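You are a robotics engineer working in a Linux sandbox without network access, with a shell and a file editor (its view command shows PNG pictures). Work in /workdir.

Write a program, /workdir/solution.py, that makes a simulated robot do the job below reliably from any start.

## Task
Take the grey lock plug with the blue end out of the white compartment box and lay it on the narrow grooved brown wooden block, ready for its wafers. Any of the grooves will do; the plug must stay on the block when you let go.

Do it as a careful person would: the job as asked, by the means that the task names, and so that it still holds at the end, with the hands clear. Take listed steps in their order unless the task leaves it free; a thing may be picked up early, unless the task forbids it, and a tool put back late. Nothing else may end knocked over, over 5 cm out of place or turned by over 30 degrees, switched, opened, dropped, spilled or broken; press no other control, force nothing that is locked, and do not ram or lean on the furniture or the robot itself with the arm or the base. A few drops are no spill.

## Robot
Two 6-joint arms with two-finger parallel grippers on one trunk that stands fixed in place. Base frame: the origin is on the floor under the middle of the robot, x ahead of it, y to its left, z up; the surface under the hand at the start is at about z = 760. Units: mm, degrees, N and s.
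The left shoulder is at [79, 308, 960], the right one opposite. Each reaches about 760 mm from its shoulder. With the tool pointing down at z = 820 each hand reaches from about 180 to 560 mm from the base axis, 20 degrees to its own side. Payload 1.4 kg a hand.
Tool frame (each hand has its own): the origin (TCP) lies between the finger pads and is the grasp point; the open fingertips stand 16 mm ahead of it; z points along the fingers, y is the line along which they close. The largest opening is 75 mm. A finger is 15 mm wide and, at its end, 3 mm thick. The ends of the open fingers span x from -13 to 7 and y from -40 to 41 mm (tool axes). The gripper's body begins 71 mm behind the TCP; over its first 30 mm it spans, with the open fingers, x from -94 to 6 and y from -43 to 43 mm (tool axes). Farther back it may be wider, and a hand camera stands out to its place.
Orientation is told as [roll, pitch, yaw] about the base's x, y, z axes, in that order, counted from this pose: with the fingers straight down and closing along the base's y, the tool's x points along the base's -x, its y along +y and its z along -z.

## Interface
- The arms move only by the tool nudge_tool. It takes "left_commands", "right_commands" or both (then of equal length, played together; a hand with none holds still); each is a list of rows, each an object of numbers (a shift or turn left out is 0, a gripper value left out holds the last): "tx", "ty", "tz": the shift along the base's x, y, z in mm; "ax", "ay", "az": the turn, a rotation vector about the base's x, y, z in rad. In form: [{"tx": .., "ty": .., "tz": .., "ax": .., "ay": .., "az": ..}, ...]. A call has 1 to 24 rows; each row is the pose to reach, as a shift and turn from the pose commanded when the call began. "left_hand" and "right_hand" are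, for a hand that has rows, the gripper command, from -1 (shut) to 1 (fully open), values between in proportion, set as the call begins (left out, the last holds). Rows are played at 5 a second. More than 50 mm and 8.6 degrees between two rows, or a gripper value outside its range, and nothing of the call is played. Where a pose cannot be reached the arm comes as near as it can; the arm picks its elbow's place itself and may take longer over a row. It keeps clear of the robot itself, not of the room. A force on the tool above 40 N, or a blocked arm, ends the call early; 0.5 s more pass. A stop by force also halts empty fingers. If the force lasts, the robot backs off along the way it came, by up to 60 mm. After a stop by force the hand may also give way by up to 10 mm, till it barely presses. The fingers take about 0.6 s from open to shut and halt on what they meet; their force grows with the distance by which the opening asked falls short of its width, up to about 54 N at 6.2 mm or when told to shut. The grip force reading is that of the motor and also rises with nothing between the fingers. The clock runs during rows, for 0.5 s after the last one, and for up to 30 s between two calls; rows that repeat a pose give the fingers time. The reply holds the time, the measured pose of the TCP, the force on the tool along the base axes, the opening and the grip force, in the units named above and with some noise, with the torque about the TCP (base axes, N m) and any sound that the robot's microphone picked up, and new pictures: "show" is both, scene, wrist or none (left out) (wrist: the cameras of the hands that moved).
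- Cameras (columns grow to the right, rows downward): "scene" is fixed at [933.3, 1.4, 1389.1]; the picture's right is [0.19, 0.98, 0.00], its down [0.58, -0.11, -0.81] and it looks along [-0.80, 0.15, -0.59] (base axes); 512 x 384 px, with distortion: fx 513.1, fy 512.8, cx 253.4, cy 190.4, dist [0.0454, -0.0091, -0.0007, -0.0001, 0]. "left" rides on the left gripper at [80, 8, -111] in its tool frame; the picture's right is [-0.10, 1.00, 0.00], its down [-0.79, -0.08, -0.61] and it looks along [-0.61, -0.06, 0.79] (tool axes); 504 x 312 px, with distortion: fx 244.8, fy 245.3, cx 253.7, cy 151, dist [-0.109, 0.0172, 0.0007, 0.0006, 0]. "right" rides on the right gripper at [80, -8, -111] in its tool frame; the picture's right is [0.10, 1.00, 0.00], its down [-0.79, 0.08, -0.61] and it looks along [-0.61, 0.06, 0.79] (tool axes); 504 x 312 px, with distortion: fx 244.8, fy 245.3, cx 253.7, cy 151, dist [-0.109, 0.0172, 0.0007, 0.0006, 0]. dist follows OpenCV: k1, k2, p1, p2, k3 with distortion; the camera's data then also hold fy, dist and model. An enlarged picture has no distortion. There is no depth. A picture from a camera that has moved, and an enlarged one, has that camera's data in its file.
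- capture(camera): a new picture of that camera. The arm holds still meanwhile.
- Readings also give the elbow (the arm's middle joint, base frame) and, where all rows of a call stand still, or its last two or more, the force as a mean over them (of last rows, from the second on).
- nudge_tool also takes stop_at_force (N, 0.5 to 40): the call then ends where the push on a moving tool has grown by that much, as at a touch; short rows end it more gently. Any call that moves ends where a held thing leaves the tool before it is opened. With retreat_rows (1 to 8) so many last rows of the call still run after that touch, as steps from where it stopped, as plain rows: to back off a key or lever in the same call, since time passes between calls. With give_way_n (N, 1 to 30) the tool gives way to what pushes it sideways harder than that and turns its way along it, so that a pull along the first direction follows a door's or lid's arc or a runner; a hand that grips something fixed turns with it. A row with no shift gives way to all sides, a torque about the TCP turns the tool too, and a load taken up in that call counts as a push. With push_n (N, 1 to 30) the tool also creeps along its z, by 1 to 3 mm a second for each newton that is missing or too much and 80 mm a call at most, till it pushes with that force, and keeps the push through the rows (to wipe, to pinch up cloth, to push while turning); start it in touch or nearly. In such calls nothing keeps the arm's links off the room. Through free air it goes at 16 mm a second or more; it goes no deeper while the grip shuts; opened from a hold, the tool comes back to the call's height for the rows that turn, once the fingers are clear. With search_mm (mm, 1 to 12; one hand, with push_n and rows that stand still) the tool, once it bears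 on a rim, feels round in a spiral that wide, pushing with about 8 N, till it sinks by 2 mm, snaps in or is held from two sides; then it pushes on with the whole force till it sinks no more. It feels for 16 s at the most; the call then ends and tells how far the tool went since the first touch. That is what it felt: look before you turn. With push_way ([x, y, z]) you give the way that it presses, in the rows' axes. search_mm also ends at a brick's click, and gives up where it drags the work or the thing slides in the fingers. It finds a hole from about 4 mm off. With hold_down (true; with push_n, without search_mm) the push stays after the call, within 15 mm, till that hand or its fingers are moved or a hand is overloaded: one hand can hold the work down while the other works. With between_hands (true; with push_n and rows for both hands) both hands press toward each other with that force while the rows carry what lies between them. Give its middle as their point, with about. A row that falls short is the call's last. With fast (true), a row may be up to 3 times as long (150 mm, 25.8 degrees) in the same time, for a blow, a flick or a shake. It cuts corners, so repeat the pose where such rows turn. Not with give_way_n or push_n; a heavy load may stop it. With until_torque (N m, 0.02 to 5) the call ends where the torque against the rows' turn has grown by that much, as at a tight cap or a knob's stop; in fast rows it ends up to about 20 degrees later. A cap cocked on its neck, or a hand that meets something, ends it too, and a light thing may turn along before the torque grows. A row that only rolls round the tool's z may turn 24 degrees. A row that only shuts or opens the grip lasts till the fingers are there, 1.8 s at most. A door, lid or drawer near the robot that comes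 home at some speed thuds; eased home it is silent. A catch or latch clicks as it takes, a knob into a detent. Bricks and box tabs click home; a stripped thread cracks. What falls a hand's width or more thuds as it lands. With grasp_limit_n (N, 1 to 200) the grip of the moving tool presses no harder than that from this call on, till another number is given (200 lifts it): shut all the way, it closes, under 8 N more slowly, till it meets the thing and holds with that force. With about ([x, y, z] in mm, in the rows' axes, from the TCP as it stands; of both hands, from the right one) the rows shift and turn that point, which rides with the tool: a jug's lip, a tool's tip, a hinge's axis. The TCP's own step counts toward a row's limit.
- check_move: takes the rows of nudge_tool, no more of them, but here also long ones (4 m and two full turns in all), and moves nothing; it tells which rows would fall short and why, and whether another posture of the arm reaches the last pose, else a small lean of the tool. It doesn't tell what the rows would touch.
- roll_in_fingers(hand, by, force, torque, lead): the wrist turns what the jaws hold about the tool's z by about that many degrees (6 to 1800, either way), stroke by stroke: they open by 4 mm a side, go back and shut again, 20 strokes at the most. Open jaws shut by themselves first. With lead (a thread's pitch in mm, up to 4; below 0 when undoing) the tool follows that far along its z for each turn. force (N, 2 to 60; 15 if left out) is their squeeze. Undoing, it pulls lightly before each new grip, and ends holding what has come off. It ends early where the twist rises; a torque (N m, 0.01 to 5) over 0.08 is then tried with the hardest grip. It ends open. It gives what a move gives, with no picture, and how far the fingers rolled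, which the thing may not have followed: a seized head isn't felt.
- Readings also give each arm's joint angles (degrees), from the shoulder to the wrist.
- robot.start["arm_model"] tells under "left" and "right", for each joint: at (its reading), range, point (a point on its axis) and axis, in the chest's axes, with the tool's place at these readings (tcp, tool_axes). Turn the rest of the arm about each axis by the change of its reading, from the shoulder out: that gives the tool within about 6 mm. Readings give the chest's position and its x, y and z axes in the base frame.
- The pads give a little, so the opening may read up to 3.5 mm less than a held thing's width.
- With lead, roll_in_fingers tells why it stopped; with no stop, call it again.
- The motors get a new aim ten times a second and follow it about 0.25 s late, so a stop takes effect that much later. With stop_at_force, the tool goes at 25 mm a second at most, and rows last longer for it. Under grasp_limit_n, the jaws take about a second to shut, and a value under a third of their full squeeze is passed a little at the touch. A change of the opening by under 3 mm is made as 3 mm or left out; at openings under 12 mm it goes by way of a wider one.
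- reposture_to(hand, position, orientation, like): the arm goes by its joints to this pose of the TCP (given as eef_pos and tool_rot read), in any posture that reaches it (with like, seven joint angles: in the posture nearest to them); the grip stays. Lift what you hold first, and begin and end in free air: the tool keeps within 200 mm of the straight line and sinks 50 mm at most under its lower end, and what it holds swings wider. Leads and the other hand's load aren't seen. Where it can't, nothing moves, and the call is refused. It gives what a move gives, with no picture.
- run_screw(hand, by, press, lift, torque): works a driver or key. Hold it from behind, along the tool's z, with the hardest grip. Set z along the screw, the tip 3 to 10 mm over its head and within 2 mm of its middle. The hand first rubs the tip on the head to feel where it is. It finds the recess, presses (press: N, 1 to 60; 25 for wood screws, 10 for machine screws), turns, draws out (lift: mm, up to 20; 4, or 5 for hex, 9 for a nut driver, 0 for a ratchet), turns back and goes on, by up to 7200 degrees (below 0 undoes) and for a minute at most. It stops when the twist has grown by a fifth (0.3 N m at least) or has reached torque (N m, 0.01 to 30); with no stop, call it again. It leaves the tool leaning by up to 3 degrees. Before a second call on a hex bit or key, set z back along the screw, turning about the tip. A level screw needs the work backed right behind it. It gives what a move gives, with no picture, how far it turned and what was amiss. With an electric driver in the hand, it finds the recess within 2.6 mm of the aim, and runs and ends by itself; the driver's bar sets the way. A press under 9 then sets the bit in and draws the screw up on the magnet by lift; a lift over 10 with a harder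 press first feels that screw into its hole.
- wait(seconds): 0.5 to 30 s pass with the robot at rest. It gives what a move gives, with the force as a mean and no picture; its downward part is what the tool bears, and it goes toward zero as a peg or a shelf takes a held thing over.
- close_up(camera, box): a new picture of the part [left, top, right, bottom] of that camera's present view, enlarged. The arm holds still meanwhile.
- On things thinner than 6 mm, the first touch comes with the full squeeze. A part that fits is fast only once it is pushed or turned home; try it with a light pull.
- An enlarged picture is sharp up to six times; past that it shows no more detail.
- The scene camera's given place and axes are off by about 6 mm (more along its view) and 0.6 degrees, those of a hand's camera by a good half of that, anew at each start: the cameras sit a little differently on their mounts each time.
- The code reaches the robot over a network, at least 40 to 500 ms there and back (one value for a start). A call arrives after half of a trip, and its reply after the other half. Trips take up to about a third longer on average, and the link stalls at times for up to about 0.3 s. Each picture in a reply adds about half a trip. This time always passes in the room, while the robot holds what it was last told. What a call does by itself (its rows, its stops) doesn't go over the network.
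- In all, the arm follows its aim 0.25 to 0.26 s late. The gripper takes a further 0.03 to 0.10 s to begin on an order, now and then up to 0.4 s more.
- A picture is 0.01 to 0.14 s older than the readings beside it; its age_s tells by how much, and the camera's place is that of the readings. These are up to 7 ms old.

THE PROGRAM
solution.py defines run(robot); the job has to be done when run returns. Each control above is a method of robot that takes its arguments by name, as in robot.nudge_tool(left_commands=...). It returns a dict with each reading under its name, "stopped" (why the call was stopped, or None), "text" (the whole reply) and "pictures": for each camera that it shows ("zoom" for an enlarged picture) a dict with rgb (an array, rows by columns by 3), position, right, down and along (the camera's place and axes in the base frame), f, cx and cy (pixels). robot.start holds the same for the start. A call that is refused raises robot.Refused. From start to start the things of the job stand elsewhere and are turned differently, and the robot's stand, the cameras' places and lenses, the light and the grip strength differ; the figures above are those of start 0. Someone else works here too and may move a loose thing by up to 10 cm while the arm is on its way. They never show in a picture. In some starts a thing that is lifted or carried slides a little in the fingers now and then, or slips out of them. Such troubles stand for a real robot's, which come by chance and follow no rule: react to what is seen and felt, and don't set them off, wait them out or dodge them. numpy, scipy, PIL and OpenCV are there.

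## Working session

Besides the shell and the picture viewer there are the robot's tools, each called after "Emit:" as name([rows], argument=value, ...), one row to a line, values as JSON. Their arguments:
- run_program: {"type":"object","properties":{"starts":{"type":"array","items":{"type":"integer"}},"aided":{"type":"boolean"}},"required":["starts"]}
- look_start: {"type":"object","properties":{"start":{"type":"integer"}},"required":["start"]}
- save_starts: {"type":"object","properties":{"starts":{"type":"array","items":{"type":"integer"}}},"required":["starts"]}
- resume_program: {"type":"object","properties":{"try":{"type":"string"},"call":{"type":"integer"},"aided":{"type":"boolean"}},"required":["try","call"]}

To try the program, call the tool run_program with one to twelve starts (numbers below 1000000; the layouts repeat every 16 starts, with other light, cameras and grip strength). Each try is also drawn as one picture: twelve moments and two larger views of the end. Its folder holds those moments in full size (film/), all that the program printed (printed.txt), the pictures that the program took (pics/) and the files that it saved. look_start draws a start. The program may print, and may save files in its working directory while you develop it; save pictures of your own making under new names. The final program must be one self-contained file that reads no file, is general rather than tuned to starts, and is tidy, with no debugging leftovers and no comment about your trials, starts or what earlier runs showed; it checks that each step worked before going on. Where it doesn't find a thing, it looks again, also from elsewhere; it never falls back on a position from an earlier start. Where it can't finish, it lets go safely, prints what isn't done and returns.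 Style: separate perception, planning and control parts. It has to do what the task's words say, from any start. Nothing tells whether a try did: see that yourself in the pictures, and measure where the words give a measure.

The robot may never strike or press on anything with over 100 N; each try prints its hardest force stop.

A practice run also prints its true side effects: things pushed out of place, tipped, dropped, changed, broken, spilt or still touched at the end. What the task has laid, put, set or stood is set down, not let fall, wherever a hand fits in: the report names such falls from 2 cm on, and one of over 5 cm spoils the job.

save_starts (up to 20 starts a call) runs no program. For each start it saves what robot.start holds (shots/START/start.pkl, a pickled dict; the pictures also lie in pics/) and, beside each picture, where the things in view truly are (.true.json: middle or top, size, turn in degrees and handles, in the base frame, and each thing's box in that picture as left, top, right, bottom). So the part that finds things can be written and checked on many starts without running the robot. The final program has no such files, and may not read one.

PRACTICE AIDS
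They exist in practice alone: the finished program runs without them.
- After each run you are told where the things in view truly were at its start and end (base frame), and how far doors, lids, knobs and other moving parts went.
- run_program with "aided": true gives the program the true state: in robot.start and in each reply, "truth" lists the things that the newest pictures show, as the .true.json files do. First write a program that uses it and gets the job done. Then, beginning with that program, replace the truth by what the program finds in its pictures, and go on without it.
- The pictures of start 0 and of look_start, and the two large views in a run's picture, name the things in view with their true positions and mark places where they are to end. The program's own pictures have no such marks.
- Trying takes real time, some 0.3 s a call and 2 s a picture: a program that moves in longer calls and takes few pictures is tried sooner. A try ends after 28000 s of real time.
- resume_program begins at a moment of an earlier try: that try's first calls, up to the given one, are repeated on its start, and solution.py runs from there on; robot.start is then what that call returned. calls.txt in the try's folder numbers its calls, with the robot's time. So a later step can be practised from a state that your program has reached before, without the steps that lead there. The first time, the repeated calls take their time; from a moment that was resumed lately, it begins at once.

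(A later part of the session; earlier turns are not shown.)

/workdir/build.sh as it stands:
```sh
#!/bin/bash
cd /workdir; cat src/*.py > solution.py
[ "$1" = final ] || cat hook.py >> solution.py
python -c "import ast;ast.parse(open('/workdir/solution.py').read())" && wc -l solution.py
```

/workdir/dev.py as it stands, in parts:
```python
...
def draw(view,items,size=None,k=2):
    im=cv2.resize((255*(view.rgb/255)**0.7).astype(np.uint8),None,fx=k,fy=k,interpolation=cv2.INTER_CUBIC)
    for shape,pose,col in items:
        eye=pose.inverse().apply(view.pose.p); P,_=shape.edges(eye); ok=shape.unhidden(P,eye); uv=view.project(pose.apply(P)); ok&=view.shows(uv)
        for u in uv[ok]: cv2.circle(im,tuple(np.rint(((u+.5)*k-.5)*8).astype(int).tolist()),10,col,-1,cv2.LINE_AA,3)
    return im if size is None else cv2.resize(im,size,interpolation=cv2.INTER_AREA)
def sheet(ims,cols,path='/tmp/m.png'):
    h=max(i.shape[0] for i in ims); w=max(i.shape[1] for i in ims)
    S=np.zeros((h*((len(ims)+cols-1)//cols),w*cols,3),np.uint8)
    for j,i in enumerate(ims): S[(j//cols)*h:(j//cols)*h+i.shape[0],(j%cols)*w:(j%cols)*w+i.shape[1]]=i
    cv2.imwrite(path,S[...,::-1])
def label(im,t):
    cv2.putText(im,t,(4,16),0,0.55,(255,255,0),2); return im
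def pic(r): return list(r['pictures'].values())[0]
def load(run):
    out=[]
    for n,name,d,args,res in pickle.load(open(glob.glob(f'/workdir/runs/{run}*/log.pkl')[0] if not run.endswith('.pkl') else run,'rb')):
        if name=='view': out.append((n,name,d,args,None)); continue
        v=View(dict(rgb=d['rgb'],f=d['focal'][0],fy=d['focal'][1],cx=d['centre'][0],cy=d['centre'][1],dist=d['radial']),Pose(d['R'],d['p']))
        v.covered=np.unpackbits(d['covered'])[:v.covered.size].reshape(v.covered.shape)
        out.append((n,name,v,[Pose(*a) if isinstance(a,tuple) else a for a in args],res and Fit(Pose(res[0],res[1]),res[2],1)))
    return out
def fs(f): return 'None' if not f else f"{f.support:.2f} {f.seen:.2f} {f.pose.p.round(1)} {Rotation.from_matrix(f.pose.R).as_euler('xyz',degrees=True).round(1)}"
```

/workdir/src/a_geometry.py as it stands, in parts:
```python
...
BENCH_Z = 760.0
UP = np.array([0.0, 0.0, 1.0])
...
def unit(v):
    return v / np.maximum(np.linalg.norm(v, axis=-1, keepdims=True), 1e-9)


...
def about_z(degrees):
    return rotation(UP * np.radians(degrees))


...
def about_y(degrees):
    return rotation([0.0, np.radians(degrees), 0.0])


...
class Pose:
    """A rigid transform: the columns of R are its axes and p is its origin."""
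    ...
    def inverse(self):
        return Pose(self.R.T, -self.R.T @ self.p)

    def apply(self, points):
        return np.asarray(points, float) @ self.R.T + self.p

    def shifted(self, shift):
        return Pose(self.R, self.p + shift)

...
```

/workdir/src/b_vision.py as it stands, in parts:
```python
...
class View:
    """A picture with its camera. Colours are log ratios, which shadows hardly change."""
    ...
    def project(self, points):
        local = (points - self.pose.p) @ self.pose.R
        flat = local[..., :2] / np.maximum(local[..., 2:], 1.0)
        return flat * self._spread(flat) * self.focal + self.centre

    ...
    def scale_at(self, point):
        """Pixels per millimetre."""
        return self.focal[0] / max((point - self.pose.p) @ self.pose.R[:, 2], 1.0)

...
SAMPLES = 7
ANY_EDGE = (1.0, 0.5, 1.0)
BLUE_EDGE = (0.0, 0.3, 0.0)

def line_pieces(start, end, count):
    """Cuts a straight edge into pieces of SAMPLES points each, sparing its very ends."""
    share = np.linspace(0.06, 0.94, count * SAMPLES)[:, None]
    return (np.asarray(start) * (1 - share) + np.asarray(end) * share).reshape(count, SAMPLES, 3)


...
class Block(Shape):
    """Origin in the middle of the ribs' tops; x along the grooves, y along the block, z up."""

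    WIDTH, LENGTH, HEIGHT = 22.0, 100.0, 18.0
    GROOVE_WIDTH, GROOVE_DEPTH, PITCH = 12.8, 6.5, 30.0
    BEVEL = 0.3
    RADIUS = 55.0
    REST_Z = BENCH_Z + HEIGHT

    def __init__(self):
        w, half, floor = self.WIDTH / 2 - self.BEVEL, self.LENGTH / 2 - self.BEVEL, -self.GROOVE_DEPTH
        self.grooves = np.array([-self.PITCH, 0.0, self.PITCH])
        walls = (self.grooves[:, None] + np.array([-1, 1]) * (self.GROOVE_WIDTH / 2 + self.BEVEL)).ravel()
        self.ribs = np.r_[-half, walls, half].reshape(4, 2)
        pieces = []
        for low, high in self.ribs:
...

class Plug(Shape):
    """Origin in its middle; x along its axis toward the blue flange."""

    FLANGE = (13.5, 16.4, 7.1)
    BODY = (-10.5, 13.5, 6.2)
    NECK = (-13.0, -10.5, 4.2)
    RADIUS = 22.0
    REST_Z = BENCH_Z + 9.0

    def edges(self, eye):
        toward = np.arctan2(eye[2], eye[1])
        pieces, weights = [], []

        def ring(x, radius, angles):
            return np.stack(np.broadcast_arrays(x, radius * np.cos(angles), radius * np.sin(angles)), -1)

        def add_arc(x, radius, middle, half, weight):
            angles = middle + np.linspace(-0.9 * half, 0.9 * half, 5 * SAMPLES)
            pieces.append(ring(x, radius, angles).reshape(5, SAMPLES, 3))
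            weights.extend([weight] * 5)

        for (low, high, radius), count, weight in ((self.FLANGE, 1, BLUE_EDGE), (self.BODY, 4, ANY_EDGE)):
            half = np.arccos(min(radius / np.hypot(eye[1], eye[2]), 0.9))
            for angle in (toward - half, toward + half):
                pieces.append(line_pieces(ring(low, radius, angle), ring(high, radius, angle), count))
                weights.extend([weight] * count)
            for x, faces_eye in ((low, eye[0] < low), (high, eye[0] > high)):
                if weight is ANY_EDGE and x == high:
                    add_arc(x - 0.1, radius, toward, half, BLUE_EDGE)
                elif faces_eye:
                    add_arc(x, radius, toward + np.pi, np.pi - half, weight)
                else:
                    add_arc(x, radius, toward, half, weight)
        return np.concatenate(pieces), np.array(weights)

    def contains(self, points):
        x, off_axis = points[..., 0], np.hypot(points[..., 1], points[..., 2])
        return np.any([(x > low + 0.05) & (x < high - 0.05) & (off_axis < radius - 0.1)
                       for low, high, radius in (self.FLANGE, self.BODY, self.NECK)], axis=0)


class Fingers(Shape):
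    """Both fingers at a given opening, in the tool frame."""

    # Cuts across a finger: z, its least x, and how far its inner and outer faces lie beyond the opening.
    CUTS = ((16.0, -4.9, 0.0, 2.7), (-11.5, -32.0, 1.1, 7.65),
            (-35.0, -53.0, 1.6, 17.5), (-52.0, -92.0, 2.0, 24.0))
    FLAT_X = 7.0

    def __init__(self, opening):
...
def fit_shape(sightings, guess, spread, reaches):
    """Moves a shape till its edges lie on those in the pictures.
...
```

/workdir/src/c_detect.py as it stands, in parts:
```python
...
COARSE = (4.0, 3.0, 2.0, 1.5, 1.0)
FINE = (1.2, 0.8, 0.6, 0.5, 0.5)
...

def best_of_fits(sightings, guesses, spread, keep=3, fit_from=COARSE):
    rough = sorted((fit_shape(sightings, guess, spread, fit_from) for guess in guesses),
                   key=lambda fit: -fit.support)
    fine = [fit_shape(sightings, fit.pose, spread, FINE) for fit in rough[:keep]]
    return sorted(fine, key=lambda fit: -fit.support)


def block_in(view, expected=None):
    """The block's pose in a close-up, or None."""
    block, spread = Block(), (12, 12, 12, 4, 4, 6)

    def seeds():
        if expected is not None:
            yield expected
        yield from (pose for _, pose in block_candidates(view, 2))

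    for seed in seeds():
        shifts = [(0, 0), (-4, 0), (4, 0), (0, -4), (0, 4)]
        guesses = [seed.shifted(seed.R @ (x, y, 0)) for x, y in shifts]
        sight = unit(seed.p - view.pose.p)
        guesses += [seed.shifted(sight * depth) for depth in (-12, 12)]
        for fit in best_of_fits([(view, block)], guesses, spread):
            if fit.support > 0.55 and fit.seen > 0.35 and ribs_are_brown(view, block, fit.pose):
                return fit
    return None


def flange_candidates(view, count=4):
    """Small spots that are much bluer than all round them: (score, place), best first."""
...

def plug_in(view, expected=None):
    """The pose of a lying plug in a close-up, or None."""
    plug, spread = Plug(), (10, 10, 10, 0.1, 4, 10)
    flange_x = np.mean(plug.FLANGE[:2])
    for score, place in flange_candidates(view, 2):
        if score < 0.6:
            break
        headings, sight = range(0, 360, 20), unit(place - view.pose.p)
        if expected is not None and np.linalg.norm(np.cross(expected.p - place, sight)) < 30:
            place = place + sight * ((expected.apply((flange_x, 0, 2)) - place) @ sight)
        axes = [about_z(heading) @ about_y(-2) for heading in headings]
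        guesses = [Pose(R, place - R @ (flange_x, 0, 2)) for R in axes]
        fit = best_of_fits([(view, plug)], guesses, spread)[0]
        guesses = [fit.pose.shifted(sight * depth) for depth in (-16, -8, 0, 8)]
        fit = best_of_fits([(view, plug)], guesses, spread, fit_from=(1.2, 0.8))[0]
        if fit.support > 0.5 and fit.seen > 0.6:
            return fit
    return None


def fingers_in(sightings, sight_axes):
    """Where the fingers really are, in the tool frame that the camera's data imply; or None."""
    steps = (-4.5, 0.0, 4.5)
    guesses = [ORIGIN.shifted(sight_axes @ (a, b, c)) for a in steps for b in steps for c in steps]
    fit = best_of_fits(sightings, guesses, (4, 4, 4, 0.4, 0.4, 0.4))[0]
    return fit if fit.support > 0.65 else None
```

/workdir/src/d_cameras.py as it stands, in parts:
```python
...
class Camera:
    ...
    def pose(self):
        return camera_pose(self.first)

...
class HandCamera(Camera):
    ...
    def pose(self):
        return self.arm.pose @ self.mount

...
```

View /tmp/m.png

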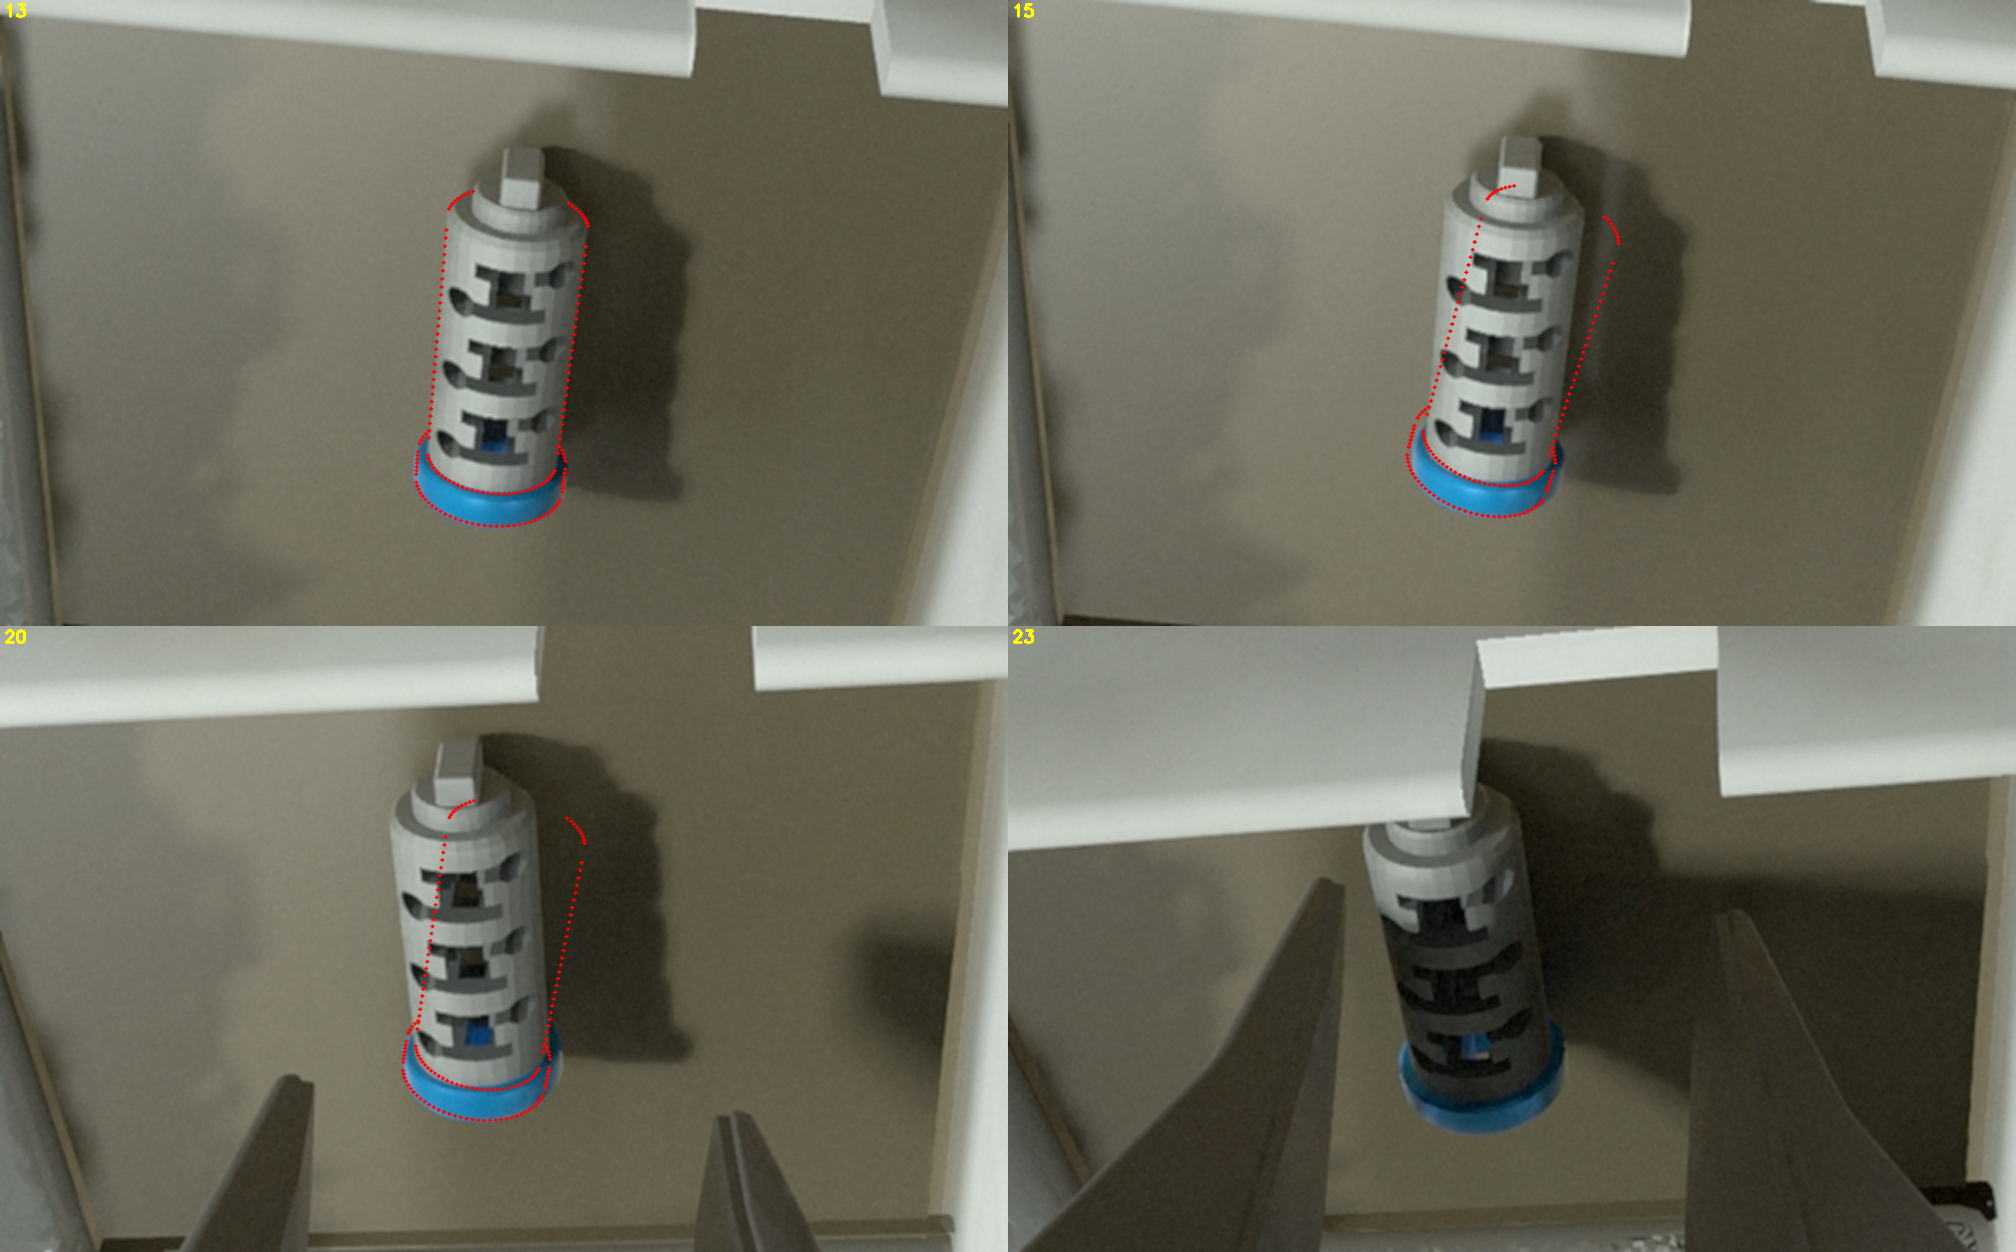

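```bash
cd /workdir; python - <<'E'
s=open('src/b_vision.py').read()
a=s.index('class Plug(Shape)'); b=s.index('class Fingers(Shape)')
s=s[:a]+'''class Plug(Shape):
    """Origin in its middle; x along its axis toward the blue flange. Its parts: from x, to x, radius."""

    FLANGE = (13.5, 16.4, 7.1)
    BODY = (-10.5, 13.5, 6.2)
    NECK = (-12.5, -10.5, 4.1)
    STUB = (-16.5, -12.5, 2.2)
    REST_Z = BENCH_Z + 9.0

    def __init__(self, flange_only=False):
        self.flange_only = flange_only

    def edges(self, eye):
        toward = np.arctan2(eye[2], eye[1])
        edges = []

        def ring(x, radius, angles):
            return np.stack(np.broadcast_arrays(x, radius * np.cos(angles), radius * np.sin(angles)), -1)

        def half_seen(radius):
            return np.arccos(min(radius / np.hypot(eye[1], eye[2]), 0.9))

        def arc(x, radius, near, count):
            middle, half = (toward, half_seen(radius)) if near else (toward + np.pi, np.pi - half_seen(radius))
            return ring(x, radius, middle + half * np.linspace(-0.9, 0.9, count * SAMPLES)).reshape(count, -1, 3)

        def sides(low, high, radius, count):
            angles = toward + half_seen(radius) * np.array([-1, 1])
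            return np.concatenate([line_pieces(ring(low, radius, a), ring(high, radius, a), count) for a in angles])

        low, high, radius = self.FLANGE
        edges += [(sides(*self.FLANGE, 1), BLUE_EDGE), (arc(low - 0.1, self.BODY[2], True, 5), BLUE_EDGE),
                  (arc(low, radius, eye[0] > low, 5), BLUE_EDGE), (arc(high, radius, eye[0] < high, 5), BLUE_EDGE)]
        if not self.flange_only:
            edges.append((sides(*self.BODY, 5), GREY_EDGE))
            for (low, _, radius), count in ((self.BODY, 4), (self.NECK, 3)):
                edges.append((arc(low, radius, True, count), ANY_EDGE))
                if eye[0] < low:
                    edges.append((arc(low, radius, False, count), GREY_EDGE))
        return (np.concatenate([pieces for pieces, _ in edges]),
                np.concatenate([np.tile(weight, (len(pieces), 1)) for pieces, weight in edges]))

    def contains(self, points):
        x, off_axis = points[..., 0], np.hypot(points[..., 1], points[..., 2])
        return np.any([(x > low + 0.05) & (x < high - 0.05) & (off_axis < radius - 0.1)
                       for low, high, radius in (self.FLANGE, self.BODY, self.NECK, self.STUB)], axis=0)


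'''+s[b:]
s=s.replace("BLUE_EDGE = (0.0, 0.3, 0.0)","GREY_EDGE = (0.5, 1.2, 1.0)\nBLUE_EDGE = (0.0, 0.3, 0.0)").replace("    RADIUS = 55.0\n","")
open('src/b_vision.py','w').write(s)
s=open('src/c_detect.py').read()
a=s.index('def plug_in('); b=s.index('def fingers_in')
s=s[:a]+'''def plug_in(view, expected=None):
    """The pose of a lying plug in a close-up, or None. The flange is fitted first, then the rest."""
    spread, pivot = (10, 10, 10, 0.1, 3, 10), np.array([np.mean(Plug.FLANGE[:2]), 0.0, 0.0])
    for score, place in flange_candidates(view, 2):
        if score < 0.5:
            break
        sight = unit(place - view.pose.p)
        if expected is not None and np.linalg.norm(np.cross(expected.p - place, sight)) < 30:
            place = place + sight * ((expected.apply(pivot + 3 * UP) - place) @ sight)
        axes = [about_z(heading) @ about_y(-2) for heading in range(0, 360, 30)]
        guesses = [Pose(R, place - R @ (pivot + 3 * UP)) for R in axes]
        flanges = ranked_fits([(view, Plug(flange_only=True))], guesses, (4, 4, 4, 0.1, 1, 10), (4, 2.5, 1.5, 1))
        guesses = [fit.pose @ Pose(R, pivot - R @ pivot) for fit in flanges[:3]
                   for R in map(about_z, range(-15, 16, 6))]
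        fit = ranked_fits([(view, Plug())], guesses, spread, (1.2, 0.8, 0.6))[0]
        guesses = [fit.pose.shifted(sight * depth / view.scale_at(place) ** 0.5) for depth in (-16, -8, 0, 8, 16)]
        fit = ranked_fits([(view, Plug())], guesses, spread, FINE)[0]
        if fit.support > 0.5 and fit.seen > 0.6:
            return fit
    return None


'''+s[b:]
a=s.index('def best_of_fits'); b=s.index('def block_in')
s=s[:a]+'''def ranked_fits(sightings, guesses, spread, reaches):
    return sorted((fit_shape(sightings, guess, spread, reaches) for guess in guesses), key=lambda fit: -fit.support)


def best_of_fits(sightings, guesses, spread):
    rough = ranked_fits(sightings, guesses, spread, COARSE)
    return ranked_fits(sightings, [fit.pose for fit in rough[:3]], spread, FINE)


'''+s[b:]
open('src/c_detect.py','w').write(s)
E
cat > /tmp/p.py <<'E'
exec(open('/workdir/dev.py').read())
import time
V=[]
for s in range(16,24):
    log=dict(pickle.load(open(f'runs/006_start{s}/log.pkl','rb')))
    for n in ('sp','p880','p840'): V.append((f'{s}{n}',View(pic(log[n])),None))
V+=[(f'r{n}',v,a[0]) for n,k,v,a,f in load('010') if k=='plug' and n<24]
R=[]
for n,v,e in V:
    t=time.time(); f=plug_in(v,e); print(n,fs(f),round(time.time()-t,1)); R.append((n,v,f))
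pickle.dump([(n,f and (f.pose.R,f.pose.p)) for n,v,f in R],open('/tmp/pf.pkl','wb'))
sheet([label(draw(v,[(Plug(),f.pose,(255,0,0))] if f else [])[:,250:760],n) for n,v,f in R if n in('r13','r15','r20','r23','18p840','21p840','19sp','22p880')],4)
E
python /tmp/p.py
```

```text
16sp 0.75 1.00 [382.  -28.3 782.5] [ 0.5  0.6 46.7] 0.1
16p880 0.68 1.00 [377.  -11.6 773.5] [ 0.4  3.7 49.3] 0.1
16p840 0.72 1.00 [377.2 -13.1 771.3] [-0.6  1.7 49.3] 0.1
17sp 0.61 1.00 [461.4  49.9 775.6] [ 0.5 -2.4 45.2] 0.1
17p880 0.63 1.00 [439.4  38.2 774.4] [ 0.4  8.3 44.9] 0.1
17p840 0.69 1.00 [448.3  37.7 773.5] [ 0.4  5.5 44.2] 0.1
18sp 0.51 1.00 [421.7  13.5 781.4] [-0.4 -6.2 44.1] 0.1
18p880 0.72 1.00 [417.6  26.7 775.7] [ 0.5  1.4 46.3] 0.1
18p840 None 0.1
19sp 0.75 1.00 [417.5  10.7 780.8] [ 0.4  0.  46.1] 0.1
19p880 0.71 1.00 [413.1  15.4 778. ] [ 0.4  3.7 46.3] 0.1
19p840 0.74 1.00 [411.8  14.2 780.2] [ 0.5  2.  46.3] 0.1
20sp 0.72 1.00 [426.6  16.1 777.1] [ 0.6 -2.  45.7] 0.1
20p880 0.70 1.00 [415.2  13.8 775.5] [ 0.3  5.7 47.9] 0.1
20p840 0.73 1.00 [417.3  14.6 773.2] [ 0.4  2.8 47.7] 0.1
21sp 0.71 1.00 [415.    7.  775.7] [-0.6 -1.5 45.9] 0.1
21p880 0.72 1.00 [413.8  21.2 773.6] [-0.4  2.7 42.3] 0.1
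21p840 0.74 1.00 [412.4  19.7 774.4] [-0.4  1.5 42.1] 0.1
22sp 0.75 1.00 [463.3 -25.6 764.9] [-0.5 -2.3 45.7] 0.1
22p880 0.62 1.00 [445.4 -35.9 770.9] [ 0.4 -4.  48. ] 0.1
22p840 0.70 1.00 [448.6 -35.1 769.8] [ 0.4 -4.3 48. ] 0.1
23sp 0.76 1.00 [423.6   4.  780.2] [ 0.5 -1.6 45.9] 0.1
23p880 0.63 1.00 [416.6   8.1 777.7] [-0.4  6.3 46.1] 0.1
23p840 0.68 1.00 [419.2   9.7 773.7] [-0.4  4.5 45.7] 0.1
r4 0.74 1.00 [381.6 -28.1 781.5] [ 0.5  0.9 46.9] 0.1
r11 0.71 1.00 [374.1 -12.4 773.9] [ 0.5 -8.9 48.4] 0.1
r13 0.70 1.00 [374.3 -11.  773.4] [ 0.4 -8.8 48.6] 0.1
r15 0.68 1.00 [375.3 -10.7 774.2] [-0.6  2.  49.1] 0.1
r20 0.70 1.00 [373.7 -13.  774.4] [-0.6  0.8 48.2] 0.1
r23 0.64 1.00 [375.1 -14.1 771.8] [-0.6 -0.8 47.9] 0.1
```

View /tmp/m.png

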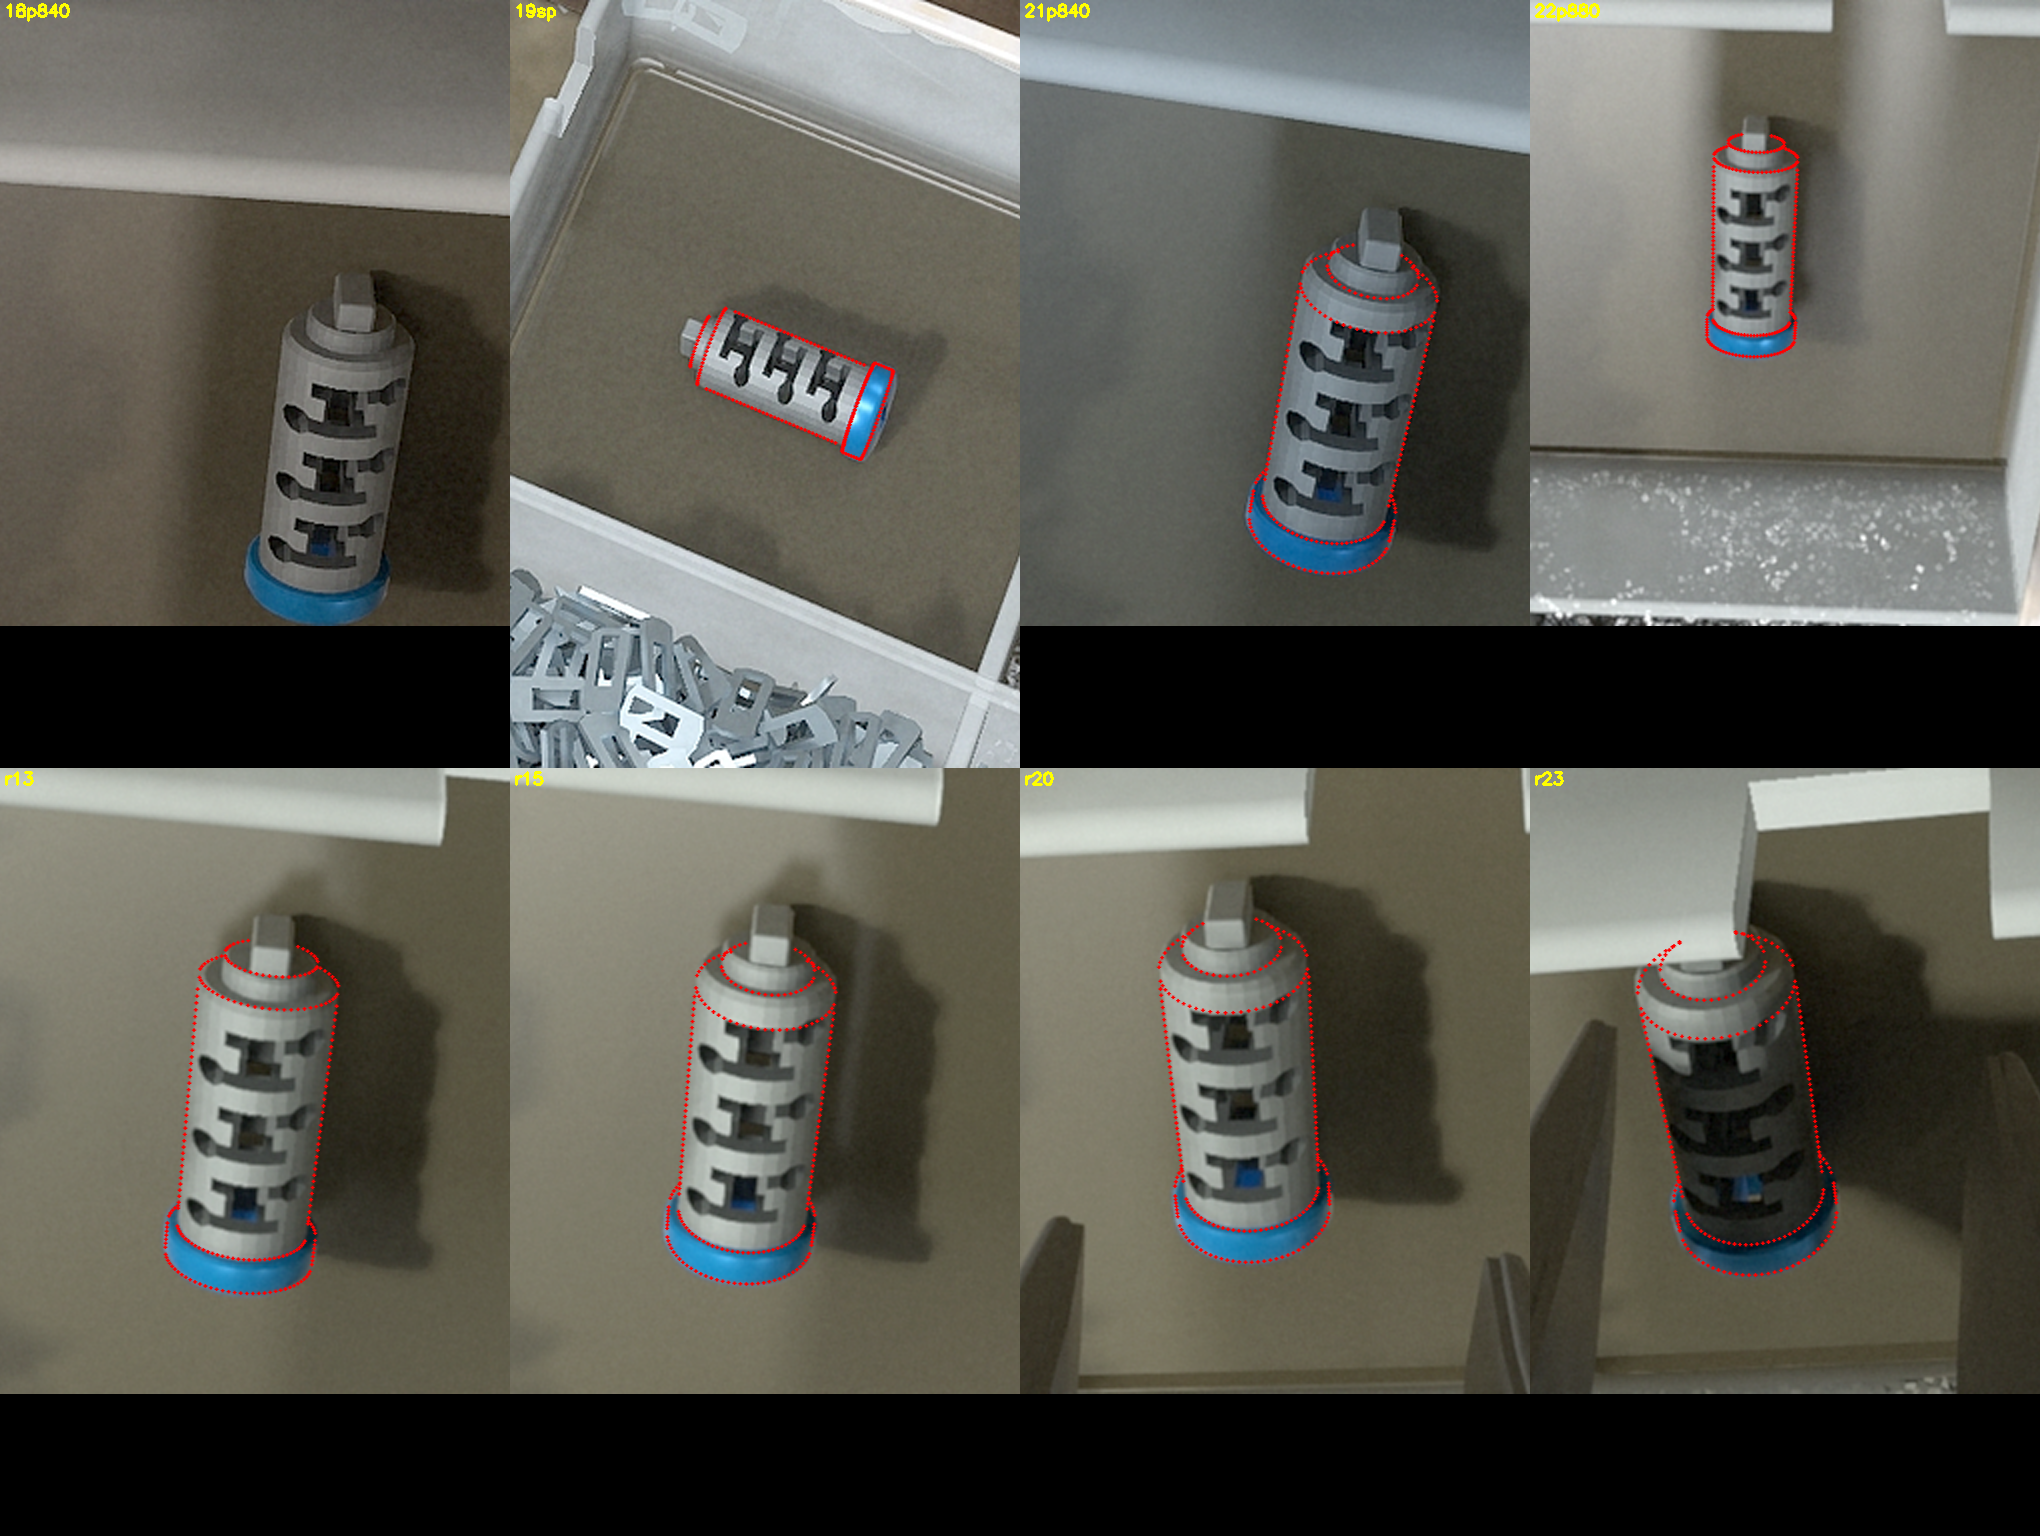

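```bash
cd /workdir; cat > /tmp/a.py <<'E'
exec(open('/workdir/dev.py').read())
F=dict(pickle.load(open('/tmp/pf.pkl','rb'))); ims=[]
for s in (16,19,20,22,23,21):
    log=dict(pickle.load(open(f'runs/006_start{s}/log.pkl','rb'))); v=View(pic(log['sp'])); P=Pose(*F[f'{s}sp'])
    eye=P.inverse().apply(v.pose.p); a=np.arctan2(eye[2],eye[1]); print(s,unit(eye).round(2),np.linalg.norm(eye).round(), v.scale_at(P.p).round(2))
    side=np.array([0,-np.sin(a),np.cos(a)])
    xs=np.arange(-20,20,.04); ys=np.arange(-9,9,.04)
    pts=xs[None,:,None]*np.array([1,0,0])+ys[:,None,None]*side
    im=cv2.remap(v.rgb,v.project(P.apply(pts)).astype(np.float32),None,cv2.INTER_CUBIC); im=(255*(np.clip(im,0,255)/255)**.7).astype(np.uint8)
    for x in range(-18,19,2):
        c=int((x+20)/.04); cv2.line(im,(c,0),(c,25),(255,0,0),1); cv2.putText(im,str(x),(c-12,40),0,.45,(255,255,0),1); cv2.line(im,(c,425),(c,450),(255,0,0),1)
    for y in range(-8,9): r=int((y+9)/.04); cv2.line(im,(0,r),(15,r),(255,0,0),1)
    ims.append(im)
sheet(ims,2)
E
python /tmp/a.py
```

```text
16 [ 0.07 -0.39  0.92] 753.0 3.26
19 [ 0.08 -0.39  0.92] 746.0 3.25
20 [ 0.51 -0.42  0.75] 643.0 3.28
22 [ 0.38 -0.59  0.72] 1010.0 3.11
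23 [ 0.46 -0.44  0.77] 654.0 3.27
21 [ 0.26 -0.6   0.76] 703.0 3.23
```

View /tmp/m.png

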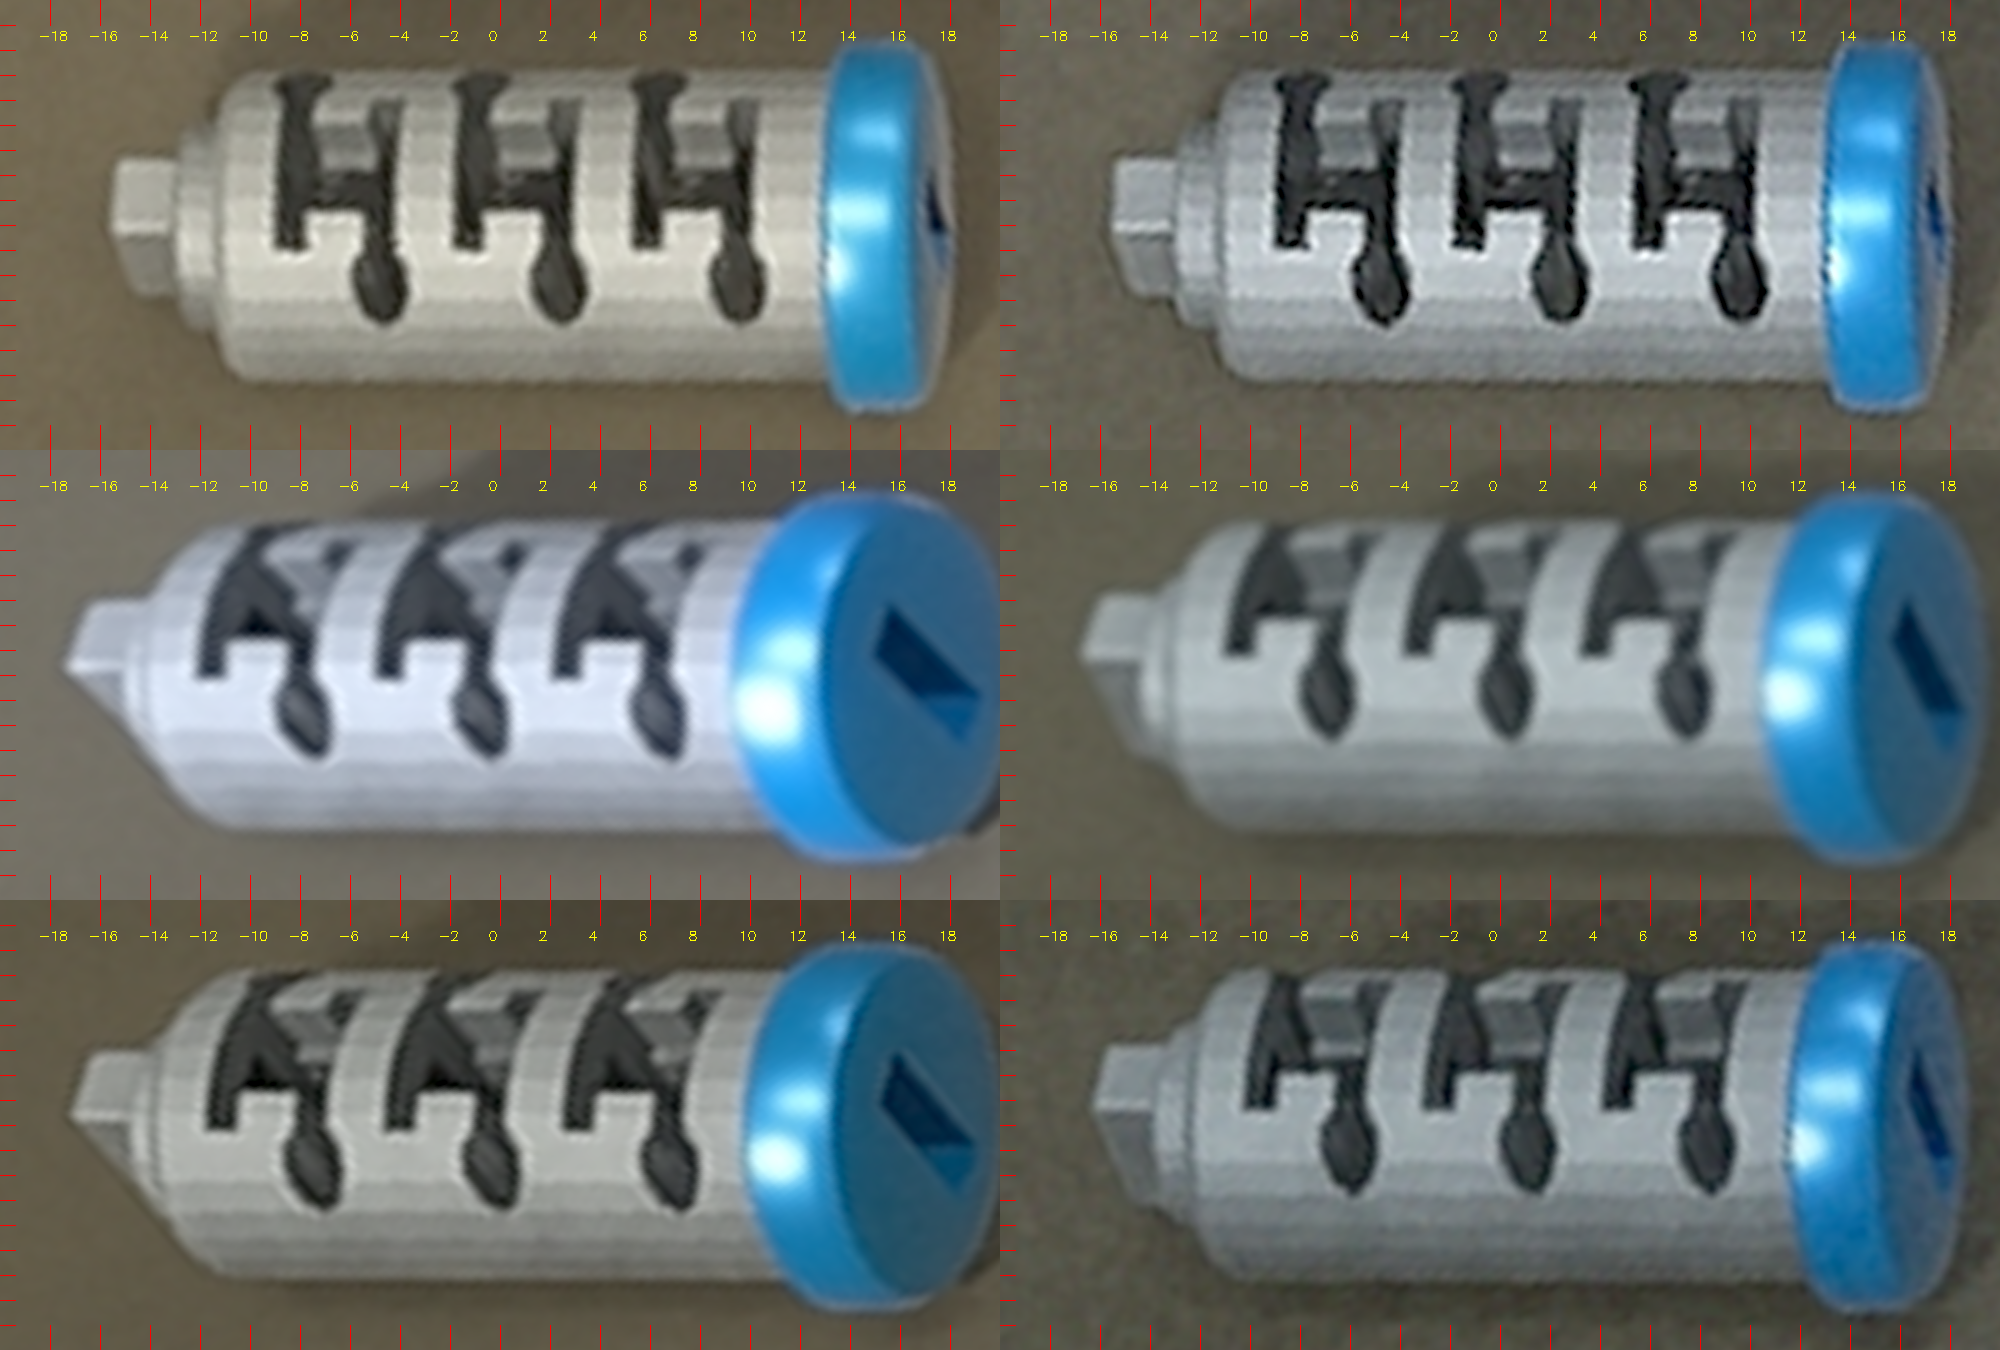

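```bash
cd /workdir; python - <<'E'
s=open('src/b_vision.py').read()
s=s.replace("FLANGE = (13.5, 16.4, 7.1)","FLANGE = (13.6, 16.7, 7.3)").replace("BODY = (-10.5, 13.5, 6.2)","BODY = (-10.5, 13.6, 6.2)").replace("NECK = (-12.5, -10.5, 4.1)","NECK = (-12.4, -10.5, 4.1)").replace("STUB = (-16.5, -12.5, 2.2)","STUB = (-15.2, -12.4, 2.2)\n    CHAMFER = 0.35")
s=s.replace("edges.append((arc(low, radius, True, count), ANY_EDGE))","edges.append((arc(low - self.CHAMFER, radius - self.CHAMFER, True, count), ANY_EDGE))")
open('src/b_vision.py','w').write(s)
E
python /tmp/p.py | grep -v sp; ./build.sh; cat > /tmp/a.py <<'E'
exec(open('/workdir/dev.py').read())
log=dict(pickle.load(open(f'runs/006_start18/log.pkl','rb'))); print(flange_candidates(View(pic(log['p840']))))
E
python /tmp/a.py
```

```text
16p880 0.64 1.00 [378.3  -9.8 768.7] [ 0.4 -5.5 48.7] 0.1
16p840 0.69 1.00 [378.1 -11.9 769.4] [-0.6  4.3 49.3] 0.1
17p880 0.59 1.00 [440.1  39.1 770.6] [-0.5 -1.3 44.6] 0.1
17p840 0.68 1.00 [448.3  37.8 772.1] [-0.5 -3.  44.1] 0.1
18p880 0.68 1.00 [419.4  28.9 772.1] [ 0.5  6.9 46.6] 0.1
18p840 0.61 0.80 [419.2  29.1 773. ] [ 0.4 -0.8 46.3] 0.1
19p880 0.69 1.00 [413.2  15.5 777.7] [-0.4  6.3 46.5] 0.1
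19p840 0.71 1.00 [412.6  15.2 778.6] [-0.4  4.3 46.2] 0.1
20p880 0.70 1.00 [416.4  15.3 770.9] [ 0.4 -3.5 47.7] 0.1
20p840 0.68 1.00 [418.   15.3 772.1] [-0.4  5.4 47.7] 0.1
21p880 0.70 1.00 [414.   21.5 773. ] [-0.4  5.3 42.4] 0.1
21p840 0.71 1.00 [412.5  19.9 774.1] [-0.4  3.9 42.3] 0.1
22p880 0.61 1.00 [445.7 -35.6 769.7] [ 0.4 -0.9 48.3] 0.1
22p840 0.69 1.00 [448.9 -34.8 769.2] [ 0.4 -2.  48.1] 0.1
23p880 0.59 1.00 [417.9   9.5 773. ] [ 0.5 -1.8 45.9] 0.1
23p840 0.59 1.00 [421.8  12.8 768.2] [-0.4  4.1 44.8] 0.1
r4 0.72 1.00 [378.5 -26.2 773.3] [ 0.4  1.8 47.3] 0.1
r11 0.71 1.00 [374.3 -12.2 773.4] [ 0.4 -6.2 48.7] 0.1
r13 0.69 1.00 [374.7 -10.5 772.6] [ 0.4 -6.6 48.8] 0.1
r15 0.69 1.00 [375.2 -10.6 772.8] [ 0.4 -6.4 48.7] 0.1
r20 0.65 1.00 [374.8 -12.  772.8] [ 0.4  2.9 48.1] 0.1
r23 0.61 1.00 [384.6  -7.1 761.5] [-0.7 -3.6 49.8] 0.1
907 solution.py
[(np.float32(1.8297908), array([431.59988537,  41.39639187, 771.        ]))]
```

Emit:
run_program(starts=[16], aided=true)

```text
start 16: the program ran to its end; ended at 75 s after 76 calls; force stops 0; side effects: none; picture: runs/011_start16/film.png
truly, at the start (base frame, mm): lock plug middle [380.0, -23.0, 770.0], turned -135.0 degrees; grooved block middle [288.0, -125.0, 769.0], turned 31.0 degrees; high-window wafer middle [287.0, 25.0, 761.0], turned 22.0 degrees; high-window wafer middle [285.0, 4.0, 763.0], turned -85.0 degrees; high-window wafer middle [285.0, 16.0, 761.0], turned -142.0 degrees; high-window wafer middle [277.0, 7.0, 761.0], turned -141.0 degrees; high-window wafer middle [281.0, -2.0, 763.0], turned -29.0 degrees; high-window wafer middle [296.0, 4.0, 763.0], turned 20.0 degrees; high-window wafer middle [295.0, 11.0, 761.0], turned 180.0 degrees; high-window wafer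 middle [294.0, -1.0, 763.0], turned -9.0 degrees; high-window wafer middle [310.0, 25.0, 762.0], turned 0.0 degrees; high-window wafer middle [309.0, 11.0, 763.0], turned 0.0 degrees; high-window wafer middle [300.0, -7.0, 765.0], turned 43.0 degrees; high-window wafer middle [314.0, 18.0, 763.0], turned 16.0 degrees; high-window wafer middle [309.0, 2.0, 764.0], turned 103.0 degrees; high-window wafer middle [293.0, -9.0, 761.0], turned -4.0 degrees
truly, at the end (base frame, mm): lock plug middle [291.0, -130.0, 778.0], turned -149.0 degrees; grooved block middle [291.0, -130.0, 769.0], turned 31.0 degrees; key pair middle [291.0, -197.0, 764.0], turned 131.0 degrees; key middle [198.0, -133.0, 763.0], turned 65.0 degrees; second key middle [252.0, -223.0, 769.0], turned to 51.1 degrees (shut -150.0, open 150.0); key pair middle [242.0, -218.0, 779.0], turned 83.0 degrees; key middle [262.0, -228.0, 763.0], turned -38.0 degrees; key ring middle [231.0, -226.0, 769.0], turned to -28.9 degrees (shut -150.0, open 150.0); key ring middle [307.0, -227.0, 764.0], turned to -39.6 degrees (shut -150.0, open 150.0); high-window wafer middle [290.0, -18.0, 763.0], turned 36.0 degrees; key pair middle [196.0, -227.0, 769.0], turned -168.0 degrees; high-window wafer middle [300.0, -13.0, 762.0], turned 83.0 degrees; high-window wafer middle [311.0, -15.0, 762.0], turned 60.0 degrees; key ring middle [230.0, -250.0, 774.0], turned to -40.8 degrees (shut -150.0, open 150.0); high-window wafer middle [300.0, -7.0, 765.0], turned 43.0 degrees; key pair middle [279.0, -263.0, 785.0], turned 156.0 degrees
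truly, parts that move: key ring turns from -150 (shut) to 150 (open) degrees: 17.8 at the start, 17.8 to 17.8 on the way, 17.8 at the end; second key turns from -150 (shut) to 150 (open) degrees: 1.8 at the start, 1.8 to 1.8 on the way, 1.8 at the end; second key turns from -150 (shut) to 150 (open) degrees: 47.5 at the start, 47.5 to 47.5 on the way, 47.5 at the end; second key turns from -150 (shut) to 150 (open) degrees: 19.4 at the start, 19.4 to 19.4 on the way, 19.4 at the end; key ring turns from -150 (shut) to 150 (open) degrees: -6.8 at the start, -6.8 to -6.8 on the way, -6.8 at the end; second key turns from -150 (shut) to 150 (open) degrees: 24.1 at the start, 24.1 to 24.1 on the way, 24.1 at the end; second key turns from -150 (shut) to 150 (open) degrees: 39.9 at the start, 39.9 to 39.9 on the way, 39.9 at the end; key ring turns from -150 (shut) to 150 (open) degrees: -39.6 at the start, -39.6 to -39.6 on the way, -39.6 at the end
```

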